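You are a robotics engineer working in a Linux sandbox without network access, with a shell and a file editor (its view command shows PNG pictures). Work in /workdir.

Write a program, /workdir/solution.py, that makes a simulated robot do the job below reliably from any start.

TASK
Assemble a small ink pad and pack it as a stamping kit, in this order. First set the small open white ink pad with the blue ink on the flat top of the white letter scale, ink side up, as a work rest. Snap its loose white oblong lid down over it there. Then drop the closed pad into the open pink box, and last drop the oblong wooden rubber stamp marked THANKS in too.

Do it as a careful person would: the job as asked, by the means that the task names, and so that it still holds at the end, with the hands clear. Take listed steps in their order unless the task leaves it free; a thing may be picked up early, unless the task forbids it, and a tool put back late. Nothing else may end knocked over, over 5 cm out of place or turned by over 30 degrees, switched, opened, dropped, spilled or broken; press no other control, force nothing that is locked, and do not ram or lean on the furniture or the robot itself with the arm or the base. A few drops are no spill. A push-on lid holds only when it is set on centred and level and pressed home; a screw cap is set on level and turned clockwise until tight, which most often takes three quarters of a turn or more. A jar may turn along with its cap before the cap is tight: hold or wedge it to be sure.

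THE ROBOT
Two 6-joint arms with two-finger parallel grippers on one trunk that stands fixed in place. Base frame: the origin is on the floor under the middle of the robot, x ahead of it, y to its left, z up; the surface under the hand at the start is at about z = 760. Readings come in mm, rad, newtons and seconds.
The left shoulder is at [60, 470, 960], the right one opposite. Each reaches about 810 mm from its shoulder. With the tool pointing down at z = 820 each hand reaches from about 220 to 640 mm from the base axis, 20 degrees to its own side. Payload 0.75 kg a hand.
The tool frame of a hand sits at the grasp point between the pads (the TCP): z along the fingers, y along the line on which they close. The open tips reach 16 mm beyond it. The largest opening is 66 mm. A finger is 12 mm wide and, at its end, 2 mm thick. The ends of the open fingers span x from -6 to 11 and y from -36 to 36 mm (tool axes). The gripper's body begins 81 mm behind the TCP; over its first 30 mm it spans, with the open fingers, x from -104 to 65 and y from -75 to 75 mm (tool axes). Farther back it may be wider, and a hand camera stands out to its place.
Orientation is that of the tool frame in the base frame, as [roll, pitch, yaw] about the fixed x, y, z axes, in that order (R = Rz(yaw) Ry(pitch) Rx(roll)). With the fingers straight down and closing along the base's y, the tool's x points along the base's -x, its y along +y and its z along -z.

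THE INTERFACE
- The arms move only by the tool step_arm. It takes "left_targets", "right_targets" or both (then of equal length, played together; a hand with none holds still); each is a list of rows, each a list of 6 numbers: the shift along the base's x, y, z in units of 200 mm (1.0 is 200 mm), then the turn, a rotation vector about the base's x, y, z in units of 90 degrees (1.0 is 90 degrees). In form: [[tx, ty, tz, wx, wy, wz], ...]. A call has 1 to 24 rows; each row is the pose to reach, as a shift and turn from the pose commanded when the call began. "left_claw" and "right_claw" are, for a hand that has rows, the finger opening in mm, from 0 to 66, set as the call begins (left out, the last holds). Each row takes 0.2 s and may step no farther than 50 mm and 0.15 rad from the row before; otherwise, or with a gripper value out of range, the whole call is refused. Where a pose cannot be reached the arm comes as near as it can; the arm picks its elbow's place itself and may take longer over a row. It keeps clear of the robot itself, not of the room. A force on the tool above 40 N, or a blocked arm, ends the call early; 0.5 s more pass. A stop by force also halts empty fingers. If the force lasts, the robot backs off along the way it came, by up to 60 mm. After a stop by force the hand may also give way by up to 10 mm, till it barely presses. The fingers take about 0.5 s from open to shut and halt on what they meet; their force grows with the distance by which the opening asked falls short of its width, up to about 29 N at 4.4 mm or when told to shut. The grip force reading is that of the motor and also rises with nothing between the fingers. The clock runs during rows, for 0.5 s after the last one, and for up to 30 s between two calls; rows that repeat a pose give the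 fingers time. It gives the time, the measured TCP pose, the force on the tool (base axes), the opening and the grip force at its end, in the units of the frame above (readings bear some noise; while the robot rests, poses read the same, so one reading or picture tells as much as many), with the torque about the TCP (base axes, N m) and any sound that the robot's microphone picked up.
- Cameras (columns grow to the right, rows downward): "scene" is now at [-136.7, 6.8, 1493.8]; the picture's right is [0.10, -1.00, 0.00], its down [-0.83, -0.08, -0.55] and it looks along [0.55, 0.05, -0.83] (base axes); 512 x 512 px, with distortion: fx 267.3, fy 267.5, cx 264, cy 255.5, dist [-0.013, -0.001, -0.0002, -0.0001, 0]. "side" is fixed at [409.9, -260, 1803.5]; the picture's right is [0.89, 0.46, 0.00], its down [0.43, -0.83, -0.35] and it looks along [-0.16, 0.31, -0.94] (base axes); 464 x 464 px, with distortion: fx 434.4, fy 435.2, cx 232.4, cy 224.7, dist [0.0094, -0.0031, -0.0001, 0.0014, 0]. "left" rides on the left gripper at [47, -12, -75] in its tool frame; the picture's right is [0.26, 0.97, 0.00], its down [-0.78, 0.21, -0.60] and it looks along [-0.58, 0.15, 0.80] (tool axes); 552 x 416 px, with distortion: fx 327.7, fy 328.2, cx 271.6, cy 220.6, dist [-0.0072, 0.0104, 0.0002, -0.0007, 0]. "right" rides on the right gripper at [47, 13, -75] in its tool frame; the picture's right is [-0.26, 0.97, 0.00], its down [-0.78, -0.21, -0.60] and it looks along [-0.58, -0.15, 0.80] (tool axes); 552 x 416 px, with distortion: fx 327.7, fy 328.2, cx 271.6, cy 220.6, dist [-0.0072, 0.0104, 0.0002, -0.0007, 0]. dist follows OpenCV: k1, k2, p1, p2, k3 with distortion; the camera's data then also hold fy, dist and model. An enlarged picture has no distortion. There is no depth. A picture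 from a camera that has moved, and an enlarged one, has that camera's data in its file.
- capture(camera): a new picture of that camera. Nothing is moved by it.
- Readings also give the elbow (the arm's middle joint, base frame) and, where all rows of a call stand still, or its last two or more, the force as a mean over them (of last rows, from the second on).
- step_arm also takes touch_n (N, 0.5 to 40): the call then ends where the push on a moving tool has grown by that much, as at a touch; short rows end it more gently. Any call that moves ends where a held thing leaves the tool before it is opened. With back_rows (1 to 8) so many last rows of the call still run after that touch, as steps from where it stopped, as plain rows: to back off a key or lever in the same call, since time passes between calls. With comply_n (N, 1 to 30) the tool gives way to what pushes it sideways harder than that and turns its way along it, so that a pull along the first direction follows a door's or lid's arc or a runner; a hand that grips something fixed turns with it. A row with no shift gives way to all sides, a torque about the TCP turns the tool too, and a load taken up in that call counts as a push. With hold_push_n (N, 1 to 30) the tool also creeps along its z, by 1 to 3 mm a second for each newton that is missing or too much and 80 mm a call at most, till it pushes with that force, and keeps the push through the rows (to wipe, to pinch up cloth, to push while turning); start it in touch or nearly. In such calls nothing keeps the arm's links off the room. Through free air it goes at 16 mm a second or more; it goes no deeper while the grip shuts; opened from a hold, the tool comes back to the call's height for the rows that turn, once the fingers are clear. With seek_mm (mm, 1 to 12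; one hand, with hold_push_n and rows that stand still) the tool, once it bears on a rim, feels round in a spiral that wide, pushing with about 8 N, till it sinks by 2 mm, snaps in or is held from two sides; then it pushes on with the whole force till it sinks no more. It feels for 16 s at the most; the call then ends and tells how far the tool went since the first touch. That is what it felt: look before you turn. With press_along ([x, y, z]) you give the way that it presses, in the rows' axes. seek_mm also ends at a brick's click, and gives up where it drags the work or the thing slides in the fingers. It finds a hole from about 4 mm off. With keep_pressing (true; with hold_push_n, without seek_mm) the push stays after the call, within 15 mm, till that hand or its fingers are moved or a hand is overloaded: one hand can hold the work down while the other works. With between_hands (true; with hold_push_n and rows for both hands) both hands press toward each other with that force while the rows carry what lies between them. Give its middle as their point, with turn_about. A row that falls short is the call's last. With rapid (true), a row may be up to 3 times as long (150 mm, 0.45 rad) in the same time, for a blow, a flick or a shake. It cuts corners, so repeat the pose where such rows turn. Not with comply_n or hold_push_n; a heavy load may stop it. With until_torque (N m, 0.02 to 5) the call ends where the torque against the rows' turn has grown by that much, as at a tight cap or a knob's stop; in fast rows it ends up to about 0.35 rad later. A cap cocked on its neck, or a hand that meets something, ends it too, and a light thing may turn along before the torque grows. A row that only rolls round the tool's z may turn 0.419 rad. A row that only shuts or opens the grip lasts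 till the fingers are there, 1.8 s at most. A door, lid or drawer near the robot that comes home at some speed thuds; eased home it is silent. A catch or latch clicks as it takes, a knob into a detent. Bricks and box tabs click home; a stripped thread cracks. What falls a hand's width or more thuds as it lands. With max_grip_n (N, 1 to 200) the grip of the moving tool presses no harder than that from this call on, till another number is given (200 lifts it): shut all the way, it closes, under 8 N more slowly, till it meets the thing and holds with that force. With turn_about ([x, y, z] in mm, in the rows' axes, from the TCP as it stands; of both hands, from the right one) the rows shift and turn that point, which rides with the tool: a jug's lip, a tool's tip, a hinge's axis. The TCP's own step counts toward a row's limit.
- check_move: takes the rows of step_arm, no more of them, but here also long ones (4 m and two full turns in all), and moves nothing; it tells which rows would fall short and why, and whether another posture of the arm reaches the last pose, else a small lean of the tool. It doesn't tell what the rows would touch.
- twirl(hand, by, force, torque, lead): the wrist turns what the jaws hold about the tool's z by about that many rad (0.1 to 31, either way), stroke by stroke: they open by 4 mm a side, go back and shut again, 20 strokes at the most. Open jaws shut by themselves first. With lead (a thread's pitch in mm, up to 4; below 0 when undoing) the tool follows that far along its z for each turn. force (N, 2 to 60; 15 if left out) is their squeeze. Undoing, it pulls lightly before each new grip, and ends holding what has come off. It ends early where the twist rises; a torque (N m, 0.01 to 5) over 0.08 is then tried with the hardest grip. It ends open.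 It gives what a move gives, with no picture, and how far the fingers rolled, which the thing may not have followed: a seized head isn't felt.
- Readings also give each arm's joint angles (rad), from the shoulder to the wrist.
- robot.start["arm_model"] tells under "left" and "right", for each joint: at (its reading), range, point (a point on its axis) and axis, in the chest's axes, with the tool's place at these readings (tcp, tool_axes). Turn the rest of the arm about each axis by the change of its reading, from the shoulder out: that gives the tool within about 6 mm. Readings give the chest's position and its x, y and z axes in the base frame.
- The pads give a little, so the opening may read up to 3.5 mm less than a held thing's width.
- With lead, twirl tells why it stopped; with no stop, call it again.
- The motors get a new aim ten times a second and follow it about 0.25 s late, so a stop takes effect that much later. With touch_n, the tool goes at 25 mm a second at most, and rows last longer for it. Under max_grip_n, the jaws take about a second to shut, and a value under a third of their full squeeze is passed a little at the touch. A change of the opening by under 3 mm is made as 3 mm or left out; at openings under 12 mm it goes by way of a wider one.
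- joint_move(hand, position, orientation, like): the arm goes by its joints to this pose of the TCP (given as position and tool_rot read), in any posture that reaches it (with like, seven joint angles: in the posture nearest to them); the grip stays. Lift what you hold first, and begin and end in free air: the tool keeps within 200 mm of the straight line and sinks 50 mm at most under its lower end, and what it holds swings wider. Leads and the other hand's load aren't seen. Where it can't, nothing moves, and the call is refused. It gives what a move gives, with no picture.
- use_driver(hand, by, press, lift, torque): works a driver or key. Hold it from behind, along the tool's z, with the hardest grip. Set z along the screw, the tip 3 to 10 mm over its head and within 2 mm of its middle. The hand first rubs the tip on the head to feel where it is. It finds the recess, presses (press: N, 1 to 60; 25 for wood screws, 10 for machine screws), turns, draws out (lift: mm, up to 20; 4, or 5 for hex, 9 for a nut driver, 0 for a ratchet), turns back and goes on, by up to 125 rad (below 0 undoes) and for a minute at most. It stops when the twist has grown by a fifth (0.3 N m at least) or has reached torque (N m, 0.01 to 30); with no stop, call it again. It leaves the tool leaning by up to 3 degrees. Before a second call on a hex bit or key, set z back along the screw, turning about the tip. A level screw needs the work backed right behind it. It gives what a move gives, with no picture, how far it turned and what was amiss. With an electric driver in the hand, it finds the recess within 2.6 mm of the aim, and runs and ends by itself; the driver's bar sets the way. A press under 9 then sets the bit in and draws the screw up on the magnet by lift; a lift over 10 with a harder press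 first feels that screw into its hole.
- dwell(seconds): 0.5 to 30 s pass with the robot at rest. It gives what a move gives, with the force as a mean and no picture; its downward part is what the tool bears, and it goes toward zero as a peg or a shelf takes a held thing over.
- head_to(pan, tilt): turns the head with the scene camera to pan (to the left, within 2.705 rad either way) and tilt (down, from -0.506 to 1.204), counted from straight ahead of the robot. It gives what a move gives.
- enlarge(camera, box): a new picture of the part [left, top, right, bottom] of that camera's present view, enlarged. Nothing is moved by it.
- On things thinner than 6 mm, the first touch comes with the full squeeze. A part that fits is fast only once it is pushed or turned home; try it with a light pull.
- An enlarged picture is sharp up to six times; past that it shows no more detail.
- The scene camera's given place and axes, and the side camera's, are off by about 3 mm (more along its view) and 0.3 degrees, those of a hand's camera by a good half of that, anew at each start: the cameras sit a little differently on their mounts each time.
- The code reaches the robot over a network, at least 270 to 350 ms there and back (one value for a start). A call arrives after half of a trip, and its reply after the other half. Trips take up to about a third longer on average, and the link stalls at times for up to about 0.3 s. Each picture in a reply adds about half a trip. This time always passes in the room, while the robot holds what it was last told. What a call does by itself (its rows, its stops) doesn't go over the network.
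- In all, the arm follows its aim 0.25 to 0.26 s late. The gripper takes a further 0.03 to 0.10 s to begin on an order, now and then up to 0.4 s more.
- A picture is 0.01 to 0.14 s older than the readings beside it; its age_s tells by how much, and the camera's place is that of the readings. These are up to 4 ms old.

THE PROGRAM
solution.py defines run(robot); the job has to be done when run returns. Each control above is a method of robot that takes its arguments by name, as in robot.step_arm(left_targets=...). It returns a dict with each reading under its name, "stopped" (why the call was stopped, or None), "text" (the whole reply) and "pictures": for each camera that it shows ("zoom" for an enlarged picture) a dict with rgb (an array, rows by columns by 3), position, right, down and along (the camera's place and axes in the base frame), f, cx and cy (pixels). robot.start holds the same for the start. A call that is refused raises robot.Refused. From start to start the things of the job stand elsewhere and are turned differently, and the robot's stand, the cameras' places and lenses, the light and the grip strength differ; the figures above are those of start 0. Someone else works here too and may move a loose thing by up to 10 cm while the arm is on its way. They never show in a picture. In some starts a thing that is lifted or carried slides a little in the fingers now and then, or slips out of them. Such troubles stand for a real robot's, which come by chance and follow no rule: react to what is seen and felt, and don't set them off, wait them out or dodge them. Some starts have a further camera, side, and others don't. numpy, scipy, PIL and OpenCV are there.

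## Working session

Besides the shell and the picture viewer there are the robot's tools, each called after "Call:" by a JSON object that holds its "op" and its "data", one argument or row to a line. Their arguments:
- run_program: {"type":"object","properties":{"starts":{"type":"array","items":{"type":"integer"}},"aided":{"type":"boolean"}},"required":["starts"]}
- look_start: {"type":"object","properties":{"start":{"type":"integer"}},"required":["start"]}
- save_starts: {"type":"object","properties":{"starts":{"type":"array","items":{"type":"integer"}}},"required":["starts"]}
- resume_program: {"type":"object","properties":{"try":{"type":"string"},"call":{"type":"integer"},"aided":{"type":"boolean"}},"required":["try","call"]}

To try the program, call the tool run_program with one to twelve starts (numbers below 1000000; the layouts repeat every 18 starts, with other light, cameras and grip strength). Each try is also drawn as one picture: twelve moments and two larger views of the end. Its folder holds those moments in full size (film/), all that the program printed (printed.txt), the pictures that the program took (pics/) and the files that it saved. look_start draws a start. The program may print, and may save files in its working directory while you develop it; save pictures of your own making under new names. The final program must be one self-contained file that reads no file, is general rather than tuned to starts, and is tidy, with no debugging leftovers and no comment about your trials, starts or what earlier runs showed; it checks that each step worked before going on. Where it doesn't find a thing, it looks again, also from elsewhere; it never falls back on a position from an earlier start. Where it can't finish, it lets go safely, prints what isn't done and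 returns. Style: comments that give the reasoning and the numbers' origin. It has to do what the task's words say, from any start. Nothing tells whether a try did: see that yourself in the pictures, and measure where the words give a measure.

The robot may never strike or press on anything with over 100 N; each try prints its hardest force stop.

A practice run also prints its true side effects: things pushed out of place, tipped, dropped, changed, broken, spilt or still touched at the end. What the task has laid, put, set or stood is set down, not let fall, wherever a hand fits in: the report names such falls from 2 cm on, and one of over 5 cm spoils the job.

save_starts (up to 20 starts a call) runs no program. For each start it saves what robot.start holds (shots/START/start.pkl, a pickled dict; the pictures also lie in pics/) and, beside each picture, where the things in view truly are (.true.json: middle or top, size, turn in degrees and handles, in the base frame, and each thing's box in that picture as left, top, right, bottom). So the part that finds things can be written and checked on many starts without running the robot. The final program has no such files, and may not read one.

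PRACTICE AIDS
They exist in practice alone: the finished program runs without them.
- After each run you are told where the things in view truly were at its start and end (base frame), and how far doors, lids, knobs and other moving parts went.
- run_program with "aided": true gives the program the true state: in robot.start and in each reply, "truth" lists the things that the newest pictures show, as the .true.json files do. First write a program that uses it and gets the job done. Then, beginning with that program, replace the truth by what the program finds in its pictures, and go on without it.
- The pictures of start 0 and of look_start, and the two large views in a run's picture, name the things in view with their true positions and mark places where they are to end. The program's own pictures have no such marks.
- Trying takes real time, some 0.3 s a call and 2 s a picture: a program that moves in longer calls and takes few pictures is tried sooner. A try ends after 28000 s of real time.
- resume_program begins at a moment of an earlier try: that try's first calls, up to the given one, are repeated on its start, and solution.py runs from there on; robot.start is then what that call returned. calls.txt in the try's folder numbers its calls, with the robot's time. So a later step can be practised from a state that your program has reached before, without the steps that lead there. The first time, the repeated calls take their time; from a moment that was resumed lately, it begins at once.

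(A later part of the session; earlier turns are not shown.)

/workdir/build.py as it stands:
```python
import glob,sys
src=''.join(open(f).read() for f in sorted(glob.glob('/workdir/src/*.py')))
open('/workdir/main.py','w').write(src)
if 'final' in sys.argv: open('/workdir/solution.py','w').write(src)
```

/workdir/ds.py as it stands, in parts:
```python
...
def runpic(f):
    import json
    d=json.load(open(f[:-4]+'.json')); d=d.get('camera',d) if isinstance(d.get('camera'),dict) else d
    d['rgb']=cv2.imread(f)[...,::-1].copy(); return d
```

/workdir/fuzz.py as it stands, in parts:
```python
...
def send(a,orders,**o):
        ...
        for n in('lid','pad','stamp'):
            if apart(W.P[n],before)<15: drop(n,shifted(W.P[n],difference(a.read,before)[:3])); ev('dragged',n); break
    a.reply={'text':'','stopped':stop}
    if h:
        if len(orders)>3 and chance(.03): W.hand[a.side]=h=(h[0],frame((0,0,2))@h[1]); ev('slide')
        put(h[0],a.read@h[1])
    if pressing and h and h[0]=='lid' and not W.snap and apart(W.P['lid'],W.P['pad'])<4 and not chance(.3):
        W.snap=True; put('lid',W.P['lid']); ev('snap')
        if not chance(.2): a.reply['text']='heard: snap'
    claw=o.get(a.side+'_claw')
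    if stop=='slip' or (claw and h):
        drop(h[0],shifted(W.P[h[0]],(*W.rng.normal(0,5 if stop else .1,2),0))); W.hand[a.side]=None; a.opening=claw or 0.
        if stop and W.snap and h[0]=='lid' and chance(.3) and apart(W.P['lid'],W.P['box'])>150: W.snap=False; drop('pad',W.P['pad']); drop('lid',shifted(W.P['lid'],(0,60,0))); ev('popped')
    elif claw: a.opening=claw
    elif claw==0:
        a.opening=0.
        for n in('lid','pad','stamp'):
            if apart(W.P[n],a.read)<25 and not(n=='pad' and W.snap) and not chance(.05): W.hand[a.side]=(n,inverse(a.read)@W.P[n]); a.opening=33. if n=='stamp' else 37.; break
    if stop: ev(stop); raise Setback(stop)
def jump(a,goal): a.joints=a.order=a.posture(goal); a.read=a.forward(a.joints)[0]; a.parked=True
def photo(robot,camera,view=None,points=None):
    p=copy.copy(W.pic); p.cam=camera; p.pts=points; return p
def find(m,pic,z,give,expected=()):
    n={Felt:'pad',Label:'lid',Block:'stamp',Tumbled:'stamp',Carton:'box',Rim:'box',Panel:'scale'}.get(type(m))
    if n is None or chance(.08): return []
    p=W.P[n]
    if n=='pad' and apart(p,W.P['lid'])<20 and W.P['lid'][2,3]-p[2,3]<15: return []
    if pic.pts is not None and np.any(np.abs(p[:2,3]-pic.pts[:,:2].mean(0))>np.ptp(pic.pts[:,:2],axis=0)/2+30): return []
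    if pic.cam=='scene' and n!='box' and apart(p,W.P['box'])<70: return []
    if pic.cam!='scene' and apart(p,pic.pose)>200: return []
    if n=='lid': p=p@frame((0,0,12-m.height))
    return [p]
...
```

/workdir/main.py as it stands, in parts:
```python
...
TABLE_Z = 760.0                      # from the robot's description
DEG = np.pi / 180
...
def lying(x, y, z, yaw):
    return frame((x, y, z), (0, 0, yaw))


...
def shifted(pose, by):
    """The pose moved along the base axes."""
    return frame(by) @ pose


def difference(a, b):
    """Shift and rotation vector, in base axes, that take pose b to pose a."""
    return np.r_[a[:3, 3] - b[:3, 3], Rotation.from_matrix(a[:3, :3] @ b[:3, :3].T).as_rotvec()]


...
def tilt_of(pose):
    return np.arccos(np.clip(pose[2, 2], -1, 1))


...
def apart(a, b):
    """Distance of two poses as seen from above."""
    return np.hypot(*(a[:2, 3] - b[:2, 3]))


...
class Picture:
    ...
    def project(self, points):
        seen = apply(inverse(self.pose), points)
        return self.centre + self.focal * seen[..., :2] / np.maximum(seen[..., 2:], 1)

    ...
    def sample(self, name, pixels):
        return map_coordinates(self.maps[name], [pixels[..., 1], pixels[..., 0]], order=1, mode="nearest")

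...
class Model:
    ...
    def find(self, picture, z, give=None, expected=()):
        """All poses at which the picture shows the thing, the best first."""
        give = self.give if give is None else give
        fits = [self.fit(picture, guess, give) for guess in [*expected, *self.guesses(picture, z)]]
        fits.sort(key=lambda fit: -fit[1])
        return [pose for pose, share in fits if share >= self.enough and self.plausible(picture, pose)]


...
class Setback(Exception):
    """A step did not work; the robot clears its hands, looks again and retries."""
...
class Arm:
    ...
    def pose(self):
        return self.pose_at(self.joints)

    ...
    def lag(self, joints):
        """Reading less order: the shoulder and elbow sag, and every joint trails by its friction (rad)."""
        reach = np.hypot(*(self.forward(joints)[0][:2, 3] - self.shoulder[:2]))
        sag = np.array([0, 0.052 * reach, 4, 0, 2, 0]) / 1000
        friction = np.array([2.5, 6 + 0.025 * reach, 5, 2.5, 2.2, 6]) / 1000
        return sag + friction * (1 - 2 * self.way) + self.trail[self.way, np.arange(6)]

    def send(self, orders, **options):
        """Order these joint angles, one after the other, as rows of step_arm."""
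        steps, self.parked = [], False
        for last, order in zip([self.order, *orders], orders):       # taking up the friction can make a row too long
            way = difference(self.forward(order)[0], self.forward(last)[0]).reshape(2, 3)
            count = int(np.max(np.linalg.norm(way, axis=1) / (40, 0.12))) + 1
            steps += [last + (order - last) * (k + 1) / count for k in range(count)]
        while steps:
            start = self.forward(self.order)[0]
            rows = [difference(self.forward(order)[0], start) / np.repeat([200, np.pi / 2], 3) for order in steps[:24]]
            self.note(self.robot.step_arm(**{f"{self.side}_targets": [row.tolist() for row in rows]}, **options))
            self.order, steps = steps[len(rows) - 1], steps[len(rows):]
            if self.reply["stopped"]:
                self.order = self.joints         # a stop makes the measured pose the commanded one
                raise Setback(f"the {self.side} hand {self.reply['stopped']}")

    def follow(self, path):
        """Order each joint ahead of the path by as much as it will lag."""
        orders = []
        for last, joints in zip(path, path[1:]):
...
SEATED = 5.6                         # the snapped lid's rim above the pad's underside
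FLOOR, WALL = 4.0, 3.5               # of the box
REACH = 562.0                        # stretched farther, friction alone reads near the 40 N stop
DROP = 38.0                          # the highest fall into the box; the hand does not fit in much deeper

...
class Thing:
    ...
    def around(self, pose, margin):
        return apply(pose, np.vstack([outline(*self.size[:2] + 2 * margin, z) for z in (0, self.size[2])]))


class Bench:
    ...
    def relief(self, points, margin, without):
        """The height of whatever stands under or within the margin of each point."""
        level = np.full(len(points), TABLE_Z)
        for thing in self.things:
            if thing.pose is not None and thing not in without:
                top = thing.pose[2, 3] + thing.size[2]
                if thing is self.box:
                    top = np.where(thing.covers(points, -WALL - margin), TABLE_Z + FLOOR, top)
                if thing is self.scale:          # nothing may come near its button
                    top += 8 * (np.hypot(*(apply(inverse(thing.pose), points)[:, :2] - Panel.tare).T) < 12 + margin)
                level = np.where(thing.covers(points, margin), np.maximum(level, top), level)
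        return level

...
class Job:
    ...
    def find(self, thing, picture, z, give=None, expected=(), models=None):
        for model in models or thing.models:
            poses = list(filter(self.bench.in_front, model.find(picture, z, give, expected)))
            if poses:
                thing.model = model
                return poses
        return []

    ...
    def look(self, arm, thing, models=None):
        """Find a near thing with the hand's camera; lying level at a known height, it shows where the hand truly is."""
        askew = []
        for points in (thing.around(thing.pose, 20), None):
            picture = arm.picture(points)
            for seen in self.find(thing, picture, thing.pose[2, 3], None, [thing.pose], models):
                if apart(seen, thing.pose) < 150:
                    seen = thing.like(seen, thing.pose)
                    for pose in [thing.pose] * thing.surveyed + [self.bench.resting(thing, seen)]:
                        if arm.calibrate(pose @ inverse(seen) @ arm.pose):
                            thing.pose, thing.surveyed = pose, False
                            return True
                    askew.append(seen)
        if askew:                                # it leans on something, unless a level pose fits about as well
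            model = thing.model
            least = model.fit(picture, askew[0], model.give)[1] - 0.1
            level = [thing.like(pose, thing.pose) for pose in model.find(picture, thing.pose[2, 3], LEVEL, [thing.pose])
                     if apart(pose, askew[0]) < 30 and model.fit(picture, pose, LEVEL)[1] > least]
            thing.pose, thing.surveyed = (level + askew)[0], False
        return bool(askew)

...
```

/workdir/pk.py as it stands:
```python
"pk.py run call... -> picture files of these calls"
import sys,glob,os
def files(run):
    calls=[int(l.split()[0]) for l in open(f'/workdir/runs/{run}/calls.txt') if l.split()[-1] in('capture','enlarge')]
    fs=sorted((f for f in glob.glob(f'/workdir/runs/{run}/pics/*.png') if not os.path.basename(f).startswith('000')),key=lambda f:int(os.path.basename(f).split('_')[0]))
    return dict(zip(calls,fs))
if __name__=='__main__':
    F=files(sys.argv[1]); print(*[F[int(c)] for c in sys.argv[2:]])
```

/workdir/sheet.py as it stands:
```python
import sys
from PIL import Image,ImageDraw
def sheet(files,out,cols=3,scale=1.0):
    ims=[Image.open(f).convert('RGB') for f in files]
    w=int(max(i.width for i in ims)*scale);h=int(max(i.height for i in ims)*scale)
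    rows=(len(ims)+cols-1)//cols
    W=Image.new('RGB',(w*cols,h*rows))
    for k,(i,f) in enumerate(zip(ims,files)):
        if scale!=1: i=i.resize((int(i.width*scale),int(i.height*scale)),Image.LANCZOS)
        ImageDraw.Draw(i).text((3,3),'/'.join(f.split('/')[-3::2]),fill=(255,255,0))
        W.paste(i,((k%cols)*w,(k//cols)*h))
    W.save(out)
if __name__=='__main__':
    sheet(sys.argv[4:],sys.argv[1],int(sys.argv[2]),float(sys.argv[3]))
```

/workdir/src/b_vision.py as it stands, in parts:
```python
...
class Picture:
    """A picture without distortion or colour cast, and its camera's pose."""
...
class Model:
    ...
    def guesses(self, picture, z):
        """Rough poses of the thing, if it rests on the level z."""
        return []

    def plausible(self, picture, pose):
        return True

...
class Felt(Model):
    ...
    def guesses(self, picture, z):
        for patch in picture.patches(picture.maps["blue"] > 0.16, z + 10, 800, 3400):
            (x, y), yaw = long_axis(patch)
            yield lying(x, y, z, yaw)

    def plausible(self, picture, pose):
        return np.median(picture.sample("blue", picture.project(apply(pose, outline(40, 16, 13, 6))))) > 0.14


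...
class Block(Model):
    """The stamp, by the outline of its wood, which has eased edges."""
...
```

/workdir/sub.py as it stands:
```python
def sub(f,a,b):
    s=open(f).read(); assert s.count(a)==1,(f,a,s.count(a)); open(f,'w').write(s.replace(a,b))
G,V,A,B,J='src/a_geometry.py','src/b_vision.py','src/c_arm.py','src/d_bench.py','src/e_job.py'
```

```bash
cd /workdir && python3 sheet.py pics/a.png 3 0.85 $(python3 pk.py 037_start131 156 161 162 175 176 232)
```

```text
(no output)
```

View /workdir/pics/a.png

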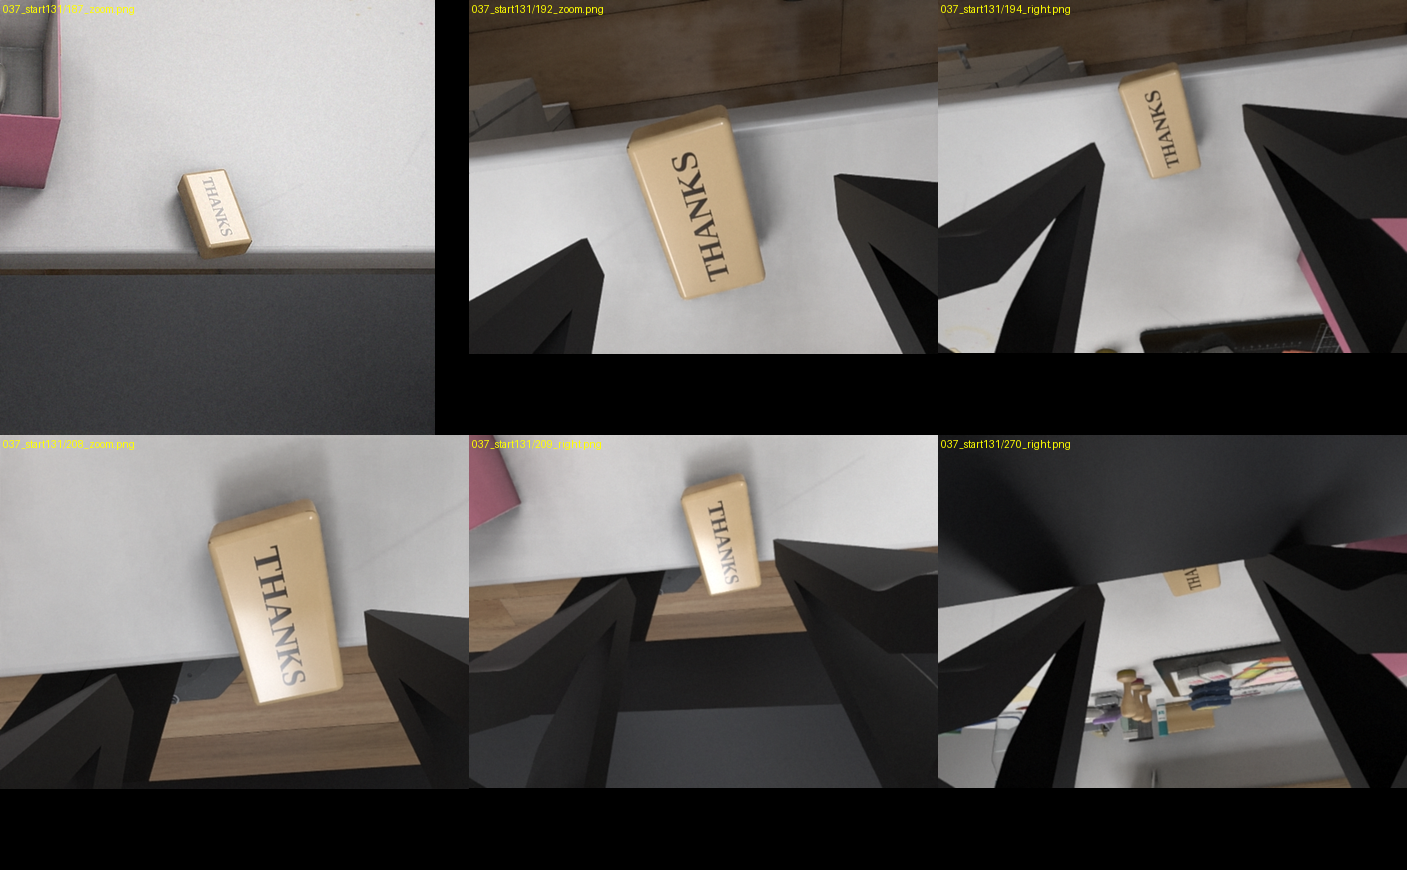

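```bash
cd /workdir && grep -c "short by" runs/02[1-9]*/log.txt runs/03[6-7]*/log.txt | grep -v ":0"; grep -h "short by" runs/02[1-9]*/log.txt | cut -c1-170 | head -5; cat > t18.py <<'E'
import ds,pk,sys; from main import *
np.set_printoptions(precision=2,suppress=True,linewidth=200)
F=pk.files('037_start131'); m=Block(); E=lying(253.2,-240.1,760,8.5*DEG)
for c in (161,162,175,176,189,190,203,204,217,218):
    p=Picture(ds.runpic(F[c])); G=list(m.guesses(p,760))
    a=[m.fit(p,g,FREE) for g in G]; b=[m.fit(p,shifted(E,(x,y,0)),FREE) for x in(0,-12,12) for y in (0,-12,12)]
    q,s=max(a+b,key=lambda f:f[1])
    print(c,'guesses',len(G),np.array(sorted(s for _,s in a)[-1:]),'grid',np.array([s for _,s in b]),difference(q,E)[:3],round(tilt_of(q)/DEG),m.plausible(p,q))
E
python3 t18.py
```

```text
runs/036_start115/log.txt:2
runs/037_start131/log.txt:58
161 guesses 4 [0.16] grid [0.29 1.   0.29 0.14 0.54 0.14 0.   0.85 0.29] [ 5.53 -9.9  -1.87] 2 True
162 guesses 4 [0.1] grid [0.32 1.   0.29 0.   0.49 0.15 1.   1.   0.22] [  5.58 -10.1   -1.95] 2 True
175 guesses 4 [0.38] grid [0.   0.99 0.23 0.   0.56 0.1  0.   0.99 0.21] [  5.21 -11.19  -2.32] 3 True
176 guesses 8 [0.44] grid [0.13 0.87 0.12 0.1  0.52 0.   0.   0.87 0.1 ] [  5.14 -11.08  -2.43] 2 True
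189 guesses 0 [] grid [0.25 1.   0.23 0.22 0.55 0.21 0.15 1.   0.16] [  4.2  -12.23  -2.88] 3 True
190 guesses 0 [] grid [0.29 1.   0.28 0.32 0.5  0.22 0.   0.96 0.32] [  4.4  -12.53  -2.97] 3 True
203 guesses 0 [] grid [0.21 0.9  0.29 0.21 0.49 0.31 0.21 0.9  0.27] [  3.73 -13.78  -3.08] 3 True
204 guesses 8 [0.49] grid [0.2  0.89 0.25 0.27 0.49 0.37 0.24 0.89 0.24] [  3.38 -13.72  -3.06] 3 True
217 guesses 4 [0.42] grid [0.28 1.   0.33 0.5  0.45 0.15 0.11 0.59 0.15] [  3.31 -14.96  -2.82] 5 True
218 guesses 0 [] grid [0.32 1.   0.35 0.35 0.48 0.   0.   0.57 0.14] [  3.18 -14.71  -2.83] 4 True
```

```bash
cd /workdir && python3 - <<'E'
import ds; from main import *
# the stand's front edge: where it is dark from, on trial levels, as the head and the side camera see it
for z in (780,800,820,840,860):
    out=[]
    for c in ('scene','side'):
        p=Picture(ds.runpic(f'start0/pics/000_{c}.png')); xs=np.arange(60,260,1.)
        px=p.project(np.c_[xs,0*xs+50,0*xs+z]); d=p.sample('dark',px); t=p.sample('tan',px)
        out.append(xs[np.argmax((d<0.6)|(t>0.08))])
    print(z,out)
E
cat > ed.py <<'E'
from sub import *
sub(A,'''            count = int(np.max(np.linalg.norm(way, axis=1) / (40, 0.12))) + 1
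''','''            count = int(max(*np.linalg.norm(way, axis=1) / (40, 0.12), np.abs(order - last).sum() / 0.14)) + 1
''')
sub(A,'''                raise Setback(f"the {self.side} hand {self.reply['stopped']}")
''','''                raise Setback(f"the {self.side} hand {self.reply['stopped']}")
            if "out of reach" in self.reply["text"]:
                self.order = self.joints - self.lag(self.joints)
                raise Setback(f"the {self.side} hand fell short")
''')
sub(J,'''        for points in (thing.around(thing.pose, 20), None):
            picture = arm.picture(points)
            for seen in self.find(thing, picture, thing.pose[2, 3], None, [thing.pose], models):
                if apart(seen, thing.pose) < 150:
''','''        # Against the floor or the box its patch may be lost, so the second look tries places all round.
        for points, shifts in ((thing.around(thing.pose, 20), [0]), (None, [0, -12, 12])):
            picture, expected = arm.picture(points), [shifted(thing.pose, (x, y, 0)) for x in shifts for y in shifts]
            for seen in self.find(thing, picture, thing.pose[2, 3], None, expected, models):
                if apart(seen, thing.pose) < 150 and tilt_of(seen) < 40 * DEG and seen[2, 3] > TABLE_Z - 15:
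''')
sub(B,'''        level = np.full(len(points), TABLE_Z)
''','''        level = np.where(points[:, 0] < STAND_X + margin, STAND_Z, TABLE_Z)
''')
sub(B,'''FLOOR, WALL = 4.0, 3.5               # of the box
''','''FLOOR, WALL = 4.0, 3.5               # of the box
STAND_X, STAND_Z = 175.0, 835.0      # front edge of the plate that bears the arms, measured in pictures
''')
E
python3 ed.py && python3 build.py && awk 'length>120' main.py
```

```text
780 [np.float64(217.0), np.float64(60.0)]
800 [np.float64(207.0), np.float64(60.0)]
820 [np.float64(197.0), np.float64(60.0)]
840 [np.float64(187.0), np.float64(60.0)]
860 [np.float64(176.0), np.float64(72.0)]
```

```bash
cd /workdir && python3 - <<'E'
import ds; from main import *
for y in (50,-250):
  for z in (780,800,820,840,860):
    out=[]
    for c in ('scene','side'):
        p=Picture(ds.runpic(f'start0/pics/000_{c}.png')); xs=np.arange(150,260,1.)
        px=p.project(np.c_[xs,0*xs+y,0*xs+z]); d=p.sample('dark',px); t=p.sample('tan',px)
        out.append(int(xs[np.argmax((d<0.45)|(t>0.1))]))
    print(y,z,out,end=' | ')
im=cv2.imread('start0/pics/000_side.png'); cv2.imwrite('pics/a.png',cv2.resize(im,None,fx=1.6,fy=1.6))
E
```

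```text
50 780 [227, 150] | 50 800 [216, 154] | 50 820 [204, 175] | 50 840 [194, 186] | 50 860 [185, 204] | -250 780 [221, 190] | -250 800 [211, 194] | -250 820 [201, 199] | -250 840 [191, 203] | -250 860 [181, 207] | 
```

View /workdir/pics/a.png

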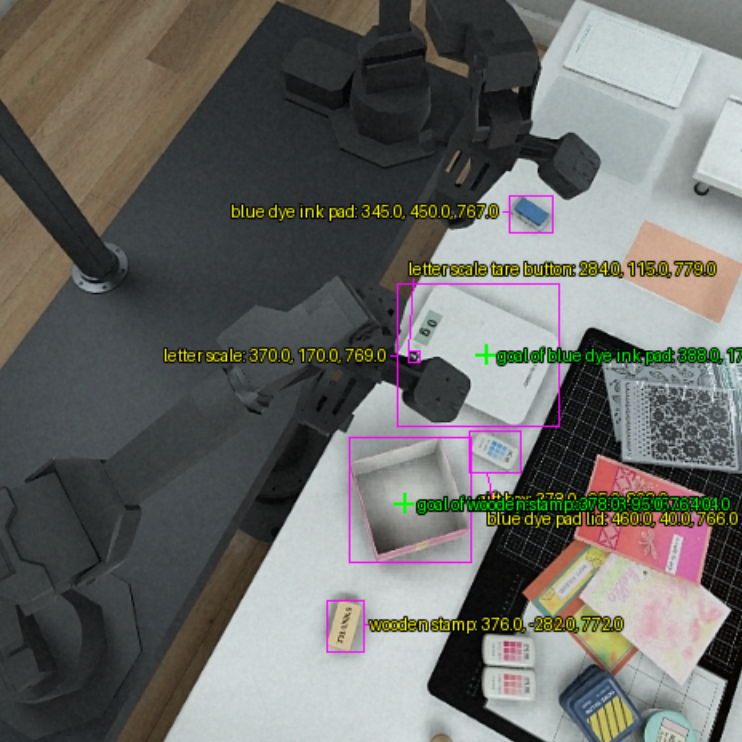

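```bash
cd /workdir && sed -i 's/STAND_X, STAND_Z = 175.0, 835.0/STAND_X, STAND_Z = 195.0, 835.0/' src/d_bench.py && python3 build.py && sed -i "s/^def photo(robot/def photo(robot/; s/a.reply\['text'\]='heard: snap'/a.sounds.append('snap')/; s/ev('popped')/ev('popped'); a.sounds.append('pop')/; s/def find(m,pic,z,give,expected=()):/def find(m,pic,z,give=None,expected=()):\n    if m.upside_down: return []/" fuzz.py && sed -i "s/if not chance(.2): a.sounds/if not chance(.02): a.sounds/" fuzz.py && export OMP_NUM_THREADS=1 && (python3 t7.py > o1.txt 2>&1 &  timeout 420 python3 fuzz.py 0 14 1 > o2.txt 2>&1; wait); cut -c1-200 o1.txt | sed -E 's/ s[0-9]+//g'; cut -c1-500 o2.txt
```

```text
0 lid l[ 0 -0 3] p-8 r4 | relay [280  0] p0 r-0 | pad r[ 0 20 31] p-0 r-15 | stamp r[ -0 -19 31] p0 r15 4s
1 lid l[0 0 3] p-24 r0 | relay [380 320] p0 r-0 | relay [320 20] p8 r-0 | pad r[-20 -1 32] p15 r-2 | stamp r[23 -0 31] p-15 r0 11s
2 lid l[0 0 3] p-24 r0 | relay [380 320] p0 r-0 | relay [320 20] p-8 r0 | pad r[20 -1 32] p-15 r-2 | stamp r[-23  0 31] p15 r-0 10s
3 lid l[0 0 3] p-32 r0 | relay [320 20] ] p0 r0 | relay [320 20] p-8 r0 | pad r[ 1 -20 32] p2 r15 | stamp r[ 0 23 31] p0 r-15 11s
4 lid l[0 0 3] p-32 r0 | relay [360 260] ] p0 r0 | relay [320 -20] p0 r-0 | pad r[ 0 20 31] p-0 r-15 | stamp r[ -0 -19 31] p0 r15 15s
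5 lid l[ 8 -0 5] p-8 r8 | relay [360 320] ] p0 r0 | pad l[-20 -1 44] p14 r-20 | stamp r[23 -0 31] p-15 r0 7s
6 lid l[0 0 3] p-24 r0 | relay [360 320] p0 r-0 | pad l[ 1 -20 44] p20 r14 | stamp r[ 0 23 31] p0 r-15 7s
7 lid l[0 0 3] p-8 r0 | pad l[20 0 37] p-19 r0 | stamp r[-19  0 31] p15 r-0 1s
8 lid l[0 0 3] p-24 r0 | relay [340 320] p0 r-0 | pad l[20 0 31] p-15 r0 | stamp r[-19  0 31] p15 r-0 7s
9 lid l[8 0 3] p-16 r0 | relay [440 320] ] p0 r0 | pad l[-20 -1 44] p14 r-20 | stamp r[23 0 31] p-15 r0 7s
10 lid l[0 0 3] p-24 r0 | relay [360 320] p0 r-0 | pad l[-1 20 39] p-10 r-15 | stamp r[ 0 -23 31] p0 r15 7s
11 lid l[ 0 -0 7] p-8 r8 | relay [280 20] p-8 r-0 | pad r[ 1 20 32] p2 r-15 | stamp r[ 0 -23 31] p0 r15 4s
12 lid l[0 0 3] p-40 r0 | relay [320 280] ] p0 r0 | relay [320 -20] ] p0 r0 | pad r[ 0 20 31] p0 r-15 | stamp r[ 0 -19 31] p0 r15 14s
13 lid l[-0 0 3] p-16 r0 | pad l[-20 -1 39] p15 r-10 | stamp r[23 0 31] p-15 r0 1s
14 lid l[16 0 3] p-32 r0 | relay [340 340] ] p0 r0 | pad l[20 -0 31] p-15 r0 | stamp r[-23 -0 31] p15 r-0 8s
15 lid l[0 0 3] p-32 r0 | relay [340 340] ] p0 r0 | relay [320 20] ] p0 r0 | pad r[20 0 31] p-15 r0 | stamp r[-19 -0 31] p15 r-0 11s
16 lid l[0 0 3] p-24 r0 | relay [380 320] p0 r-0 | pad l[ 0 -20 31] p0 r15 | stamp r[-0 19 31] p0 r-15 7s
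17 lid l[0 0 3] p-24 r0 | relay [320 20] p0 r-0 | relay [320 20] p-8 r-0 | pad r[ 1 20 32] p2 r-15 | stamp r[ 0 -23 31] p0 r15 11s
0 ok Done. bugs 0 3 11s 
1 ok Done. bugs 0 2 17s 
2 ok Done. bugs 0 4 16s 
3 ok Done. bugs 0 6 17s 
4 ok Done. bugs 0 2 21s 
5 ok Done. bugs 0 9 13s 
6 ok Done. bugs 0 2 12s 
7 ok Done. bugs 0 2 6s 
8 ok Done. bugs 0 6 12s 
9 ok Done. bugs 0 4 14s 
10 ok Done. bugs 0 3 12s 
11 ok Done. bugs 0 7 18s 
12 ok Done. bugs 0 6 22s 
13 ok Done. bugs 0 6 7s 
```

```bash
cd /workdir && ls && cp -r src src_v5 && rm -f flips.json drops.json && wc -l src/*.py && cat solution.py && cat wrap.py
```

```text
__pycache__
ba.py
ba2.py
build.py
dev.py
dims.py
drops_old.json
ds.py
ed.py
exp1.py
fing.py
flips.json
fuzz.py
kin.py
lg.sh
lib0.py
main.py
o1.txt
o2.txt
pics
pk.py
rep.py
rs.py
runs
seat.py
sheet.py
shots
solution.py
solution_wrap.py
src
src_v0
src_v1
src_v2
src_v3
src_v4
start0
sub.py
t1.py
t10.py
t11.py
t12.py
t13.pkl
t13.py
t14.py
t15.py
t16.py
t17.py
t18.py
t2.py
t3.py
t4.py
t5.py
t6.py
t7.py
t8.py
t9.py
tvis.py
wrap.py
   89 src/a_geometry.py
  422 src/b_vision.py
  241 src/c_arm.py
  298 src/d_bench.py
  421 src/e_job.py
 1471 total
import sys; sys.path.insert(0,'/workdir')
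from wrap import run
"dev wrapper: logs what the job does to log.txt"
import sys; sys.path.insert(0,'/workdir')
import main, numpy as np, builtins, traceback, time
from main import *
np.set_printoptions(linewidth=250,suppress=True,precision=1)
T0=time.time(); OUT=None; N=[0]; T=[0]; TRUTH={}
def log(*a): print(f"[{N[0]} {T[0]:.0f}s]",*a,file=OUT,flush=True)
def P(p): return 'None' if p is None else f"{p[:3,3]} y{yaw_of(p)/DEG:.1f} t{tilt_of(p)/DEG:.1f}"
def D(d): return f"{d[:3]}{d[3:]/DEG}"
NAMES={'ink pad':'blue dye ink pad','lid':'blue dye pad lid','closed pad':'blue dye pad lid','stamp':'wooden stamp','box':'gift box','scale':'letter scale'}
def tr(t):
    x=TRUTH.get(NAMES[t.name]); return '' if not x else f"TRUE {x['centre'][:2]} z{x['foot_top_z'][0]} y{x['yaw']} t{x['tilt']}"
class Proxy:
    def __init__(s,r): s._r=r; s.start=r.start; s.Refused=r.Refused
    def __getattr__(s,n):
        f=getattr(s._r,n)
        def g(**k):
            o=f(**k); N[0]+=1; T[0]=o.get('time',T[0])
            if n in('capture','enlarge'):
                TRUTH.clear(); TRUTH.update({t['name']:t for t in o.get('truth',[]) if 'centre' in t})
            for l in o['text'].split('\n'):
                if l.startswith('heard') or 'short' in l: log('   !',l[:200])
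            if o.get('stopped'): log('   STOPPED',o['stopped'])
            return o
        return g
def hook(cls,name,after,before=None):
    f=getattr(cls,name)
    def g(self,*a,**k):
        b=before(self,*a,**k) if before else None; n=N[0]
        r=f(self,*a,**k); after(self,r,b,N[0]-n,*a,**k); return r
    setattr(cls,name,g)
F=lambda s: np.round(s.reply.get(s.side+'_mean force',s.reply[s.side+'_wrist_force']))
hook(Arm,'move',lambda s,r,b,n,goal,*a,**k: log('  move',s.side[0],n,goal[:3,3],D(difference(s.pose,goal)),'F',F(s),f's{s.stretch(goal):.0f}'))
hook(Arm,'lower',lambda s,r,b,n,goal,h: log('  lower',n,D(difference(s.pose,goal)),'F',F(s)))
hook(Arm,'press',lambda s,r,b,n,*f: log('  press',n-1,D(difference(s.pose,b)),'F',F(s)),lambda s,*f:s.pose)
hook(Arm,'fingers',lambda s,r,b,n,o,*a: log('  fingers',o,s.opening,s.reply[s.side+'_finger_force']))
hook(Arm,'check_mount',lambda s,r,b,n: n and log('  mount',s.mount_checked,(s.mount-b)[:3,3]),lambda s:s.mount)
hook(Job,'glance',lambda s,r,b,n,t,g: log(' glance',t.name,r,type(t.model).__name__,P(t.pose),tr(t)))
hook(Job,'search',lambda s,r,b,n,t: log(' SEARCH',t.name,r,P(t.pose),tr(t)))
hook(Job,'look',lambda s,r,b,n,arm,t,*a: log(' look',t.name,r,n,P(t.pose),'err',D(difference(arm.pose,arm.read)),'new',D(difference(arm.pose,b)),'j5 %.2f'%arm.joints[4],'sh',SH,tr(t)),lambda s,arm,*a:arm.pose)
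hook(Job,'check_grip',lambda s,r,b,n,arm: log(' grip',arm.held.name,'UNSEEN' if arm.grip is b else D(difference(arm.grip,b)),arm.grip[:3,3],'sh',SH,P(arm.pose@arm.grip),tr(arm.held)),lambda s,arm:arm.grip)
hook(Bench,'plan_drag',lambda s,r,b,n,a,t: log(' plan_drag',r))
for nm in('turn_over','draw_out','put_back','take','put_down','pack','work','rest_pad','snap_lid','seat_lid'):
    hook(Job,nm,lambda *a,**k:None,lambda s,*a,nm=nm,**k: log(nm.upper(),*[getattr(x,'name',getattr(x,'side','')) for x in a]))
SH=[]
_find=Model.find; _fit=Model.fit
def fit(self,*a):
    r=_fit(self,*a); SH.append(round(float(r[1]),2)); SH.sort(reverse=True); del SH[2:]; return r
def find(self,*a,**k): SH.clear(); return _find(self,*a,**k)
Model.fit=fit; Model.find=find
import os,json
def inject(robot):
    "practice only: let the held thing go at a chosen point of a carry (drops.json: [[thing, test on (p, gap to box, gap to scale)], ...] keyed by the box's x)"
    if not os.path.exists('/workdir/drops.json'): return
    plans=json.load(open('/workdir/drops.json')); key=str(int(next(t for t in robot.start['truth'] if t['name']=='gift box' and 'centre' in t)['centre'][0]))
    todo=list(plans.get(key,plans.get('*',[]))); log('DROPS',key,todo); J=[]
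    hook(Job,'__init__',lambda s,*a,**k: J.append(s))
    _follow=Arm.follow
    def follow(a,path):
        b=J[0].bench
        if todo and a.held and a.held.name==todo[0][0] and len(path)>3:
            fine=[p+(q-p)*k/5 for p,q in zip(path,path[1:]) for k in range(5)]
            for i,q in enumerate(fine[1:],1):
                p=a.pose_at(q)@a.grip; pts=apply(p,a.held.underside)
                gap=lambda t: 999 if t.pose is None else (np.abs(apply(inverse(t.pose),pts)[:,:2])-t.size[:2]/2).max(axis=1).min()
                if eval(todo[0][1],dict(z=p[2,3]-760,box=gap(b.box),scale=gap(b.scale),pad=gap(b.pad))):
                    _follow(a,path[:i//5+1]+[q,q]); log('INJECTED DROP',todo.pop(0),P(a.pose@a.grip))
                    a.fingers(OPEN); raise Setback('dropped on purpose')
        return _follow(a,path)
    Arm.follow=follow
def flips(robot):
    "practice only: turn things upside down first, or pop the lid (flips.json keyed by the box's x)"
    if not os.path.exists('/workdir/flips.json'): return
    plans=json.load(open('/workdir/flips.json')); key=str(int(next(t for t in robot.start['truth'] if t['name']=='gift box' and 'centre' in t)['centre'][0]))
    todo=list(plans.get(key,plans.get('*',[]))); log('FLIPS',key,todo)
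    _to=Bench.to_turn; Bench.to_turn=lambda b,t: t.name in todo or _to(b,t)
    _turn=Job.turn_over
    def turn(j,arm):
        t=arm.held
        if not _turn(j,arm): return False
        log('TURNED',np.round(arm.joints,2).tolist())
        for c in ('scene',arm.side): j.robot.capture(camera=c); log('  after',tr(t))
        if t.name in todo: todo.remove(t.name); j.bench.fell(t)
        return True
    Job.turn_over=turn
    _take=Job.take
    def take(j,arm,t):
        hard=t is j.bench.closed and 'pop' in todo and not j.popped()
        if hard: t.tips,t.squeeze=0.5,200; log('INJECTED HARD GRIP')
        _take(j,arm,t)
        if hard:
            t.tips,t.squeeze=3,12
            if j.popped(): todo.remove('pop')
    Job.take=take
def run(robot):
    global OUT; OUT=open('log.txt','w')
    def pr(*a): log('PRINT',*a); builtins.print(N[0],*a)
    main.print=pr
    inject(robot); flips(robot)
    try: main.run(Proxy(robot))
    except Exception: log(traceback.format_exc()); raise
    finally: log('CPU',round(time.process_time()),'WALL',round(time.time()-T0))
```

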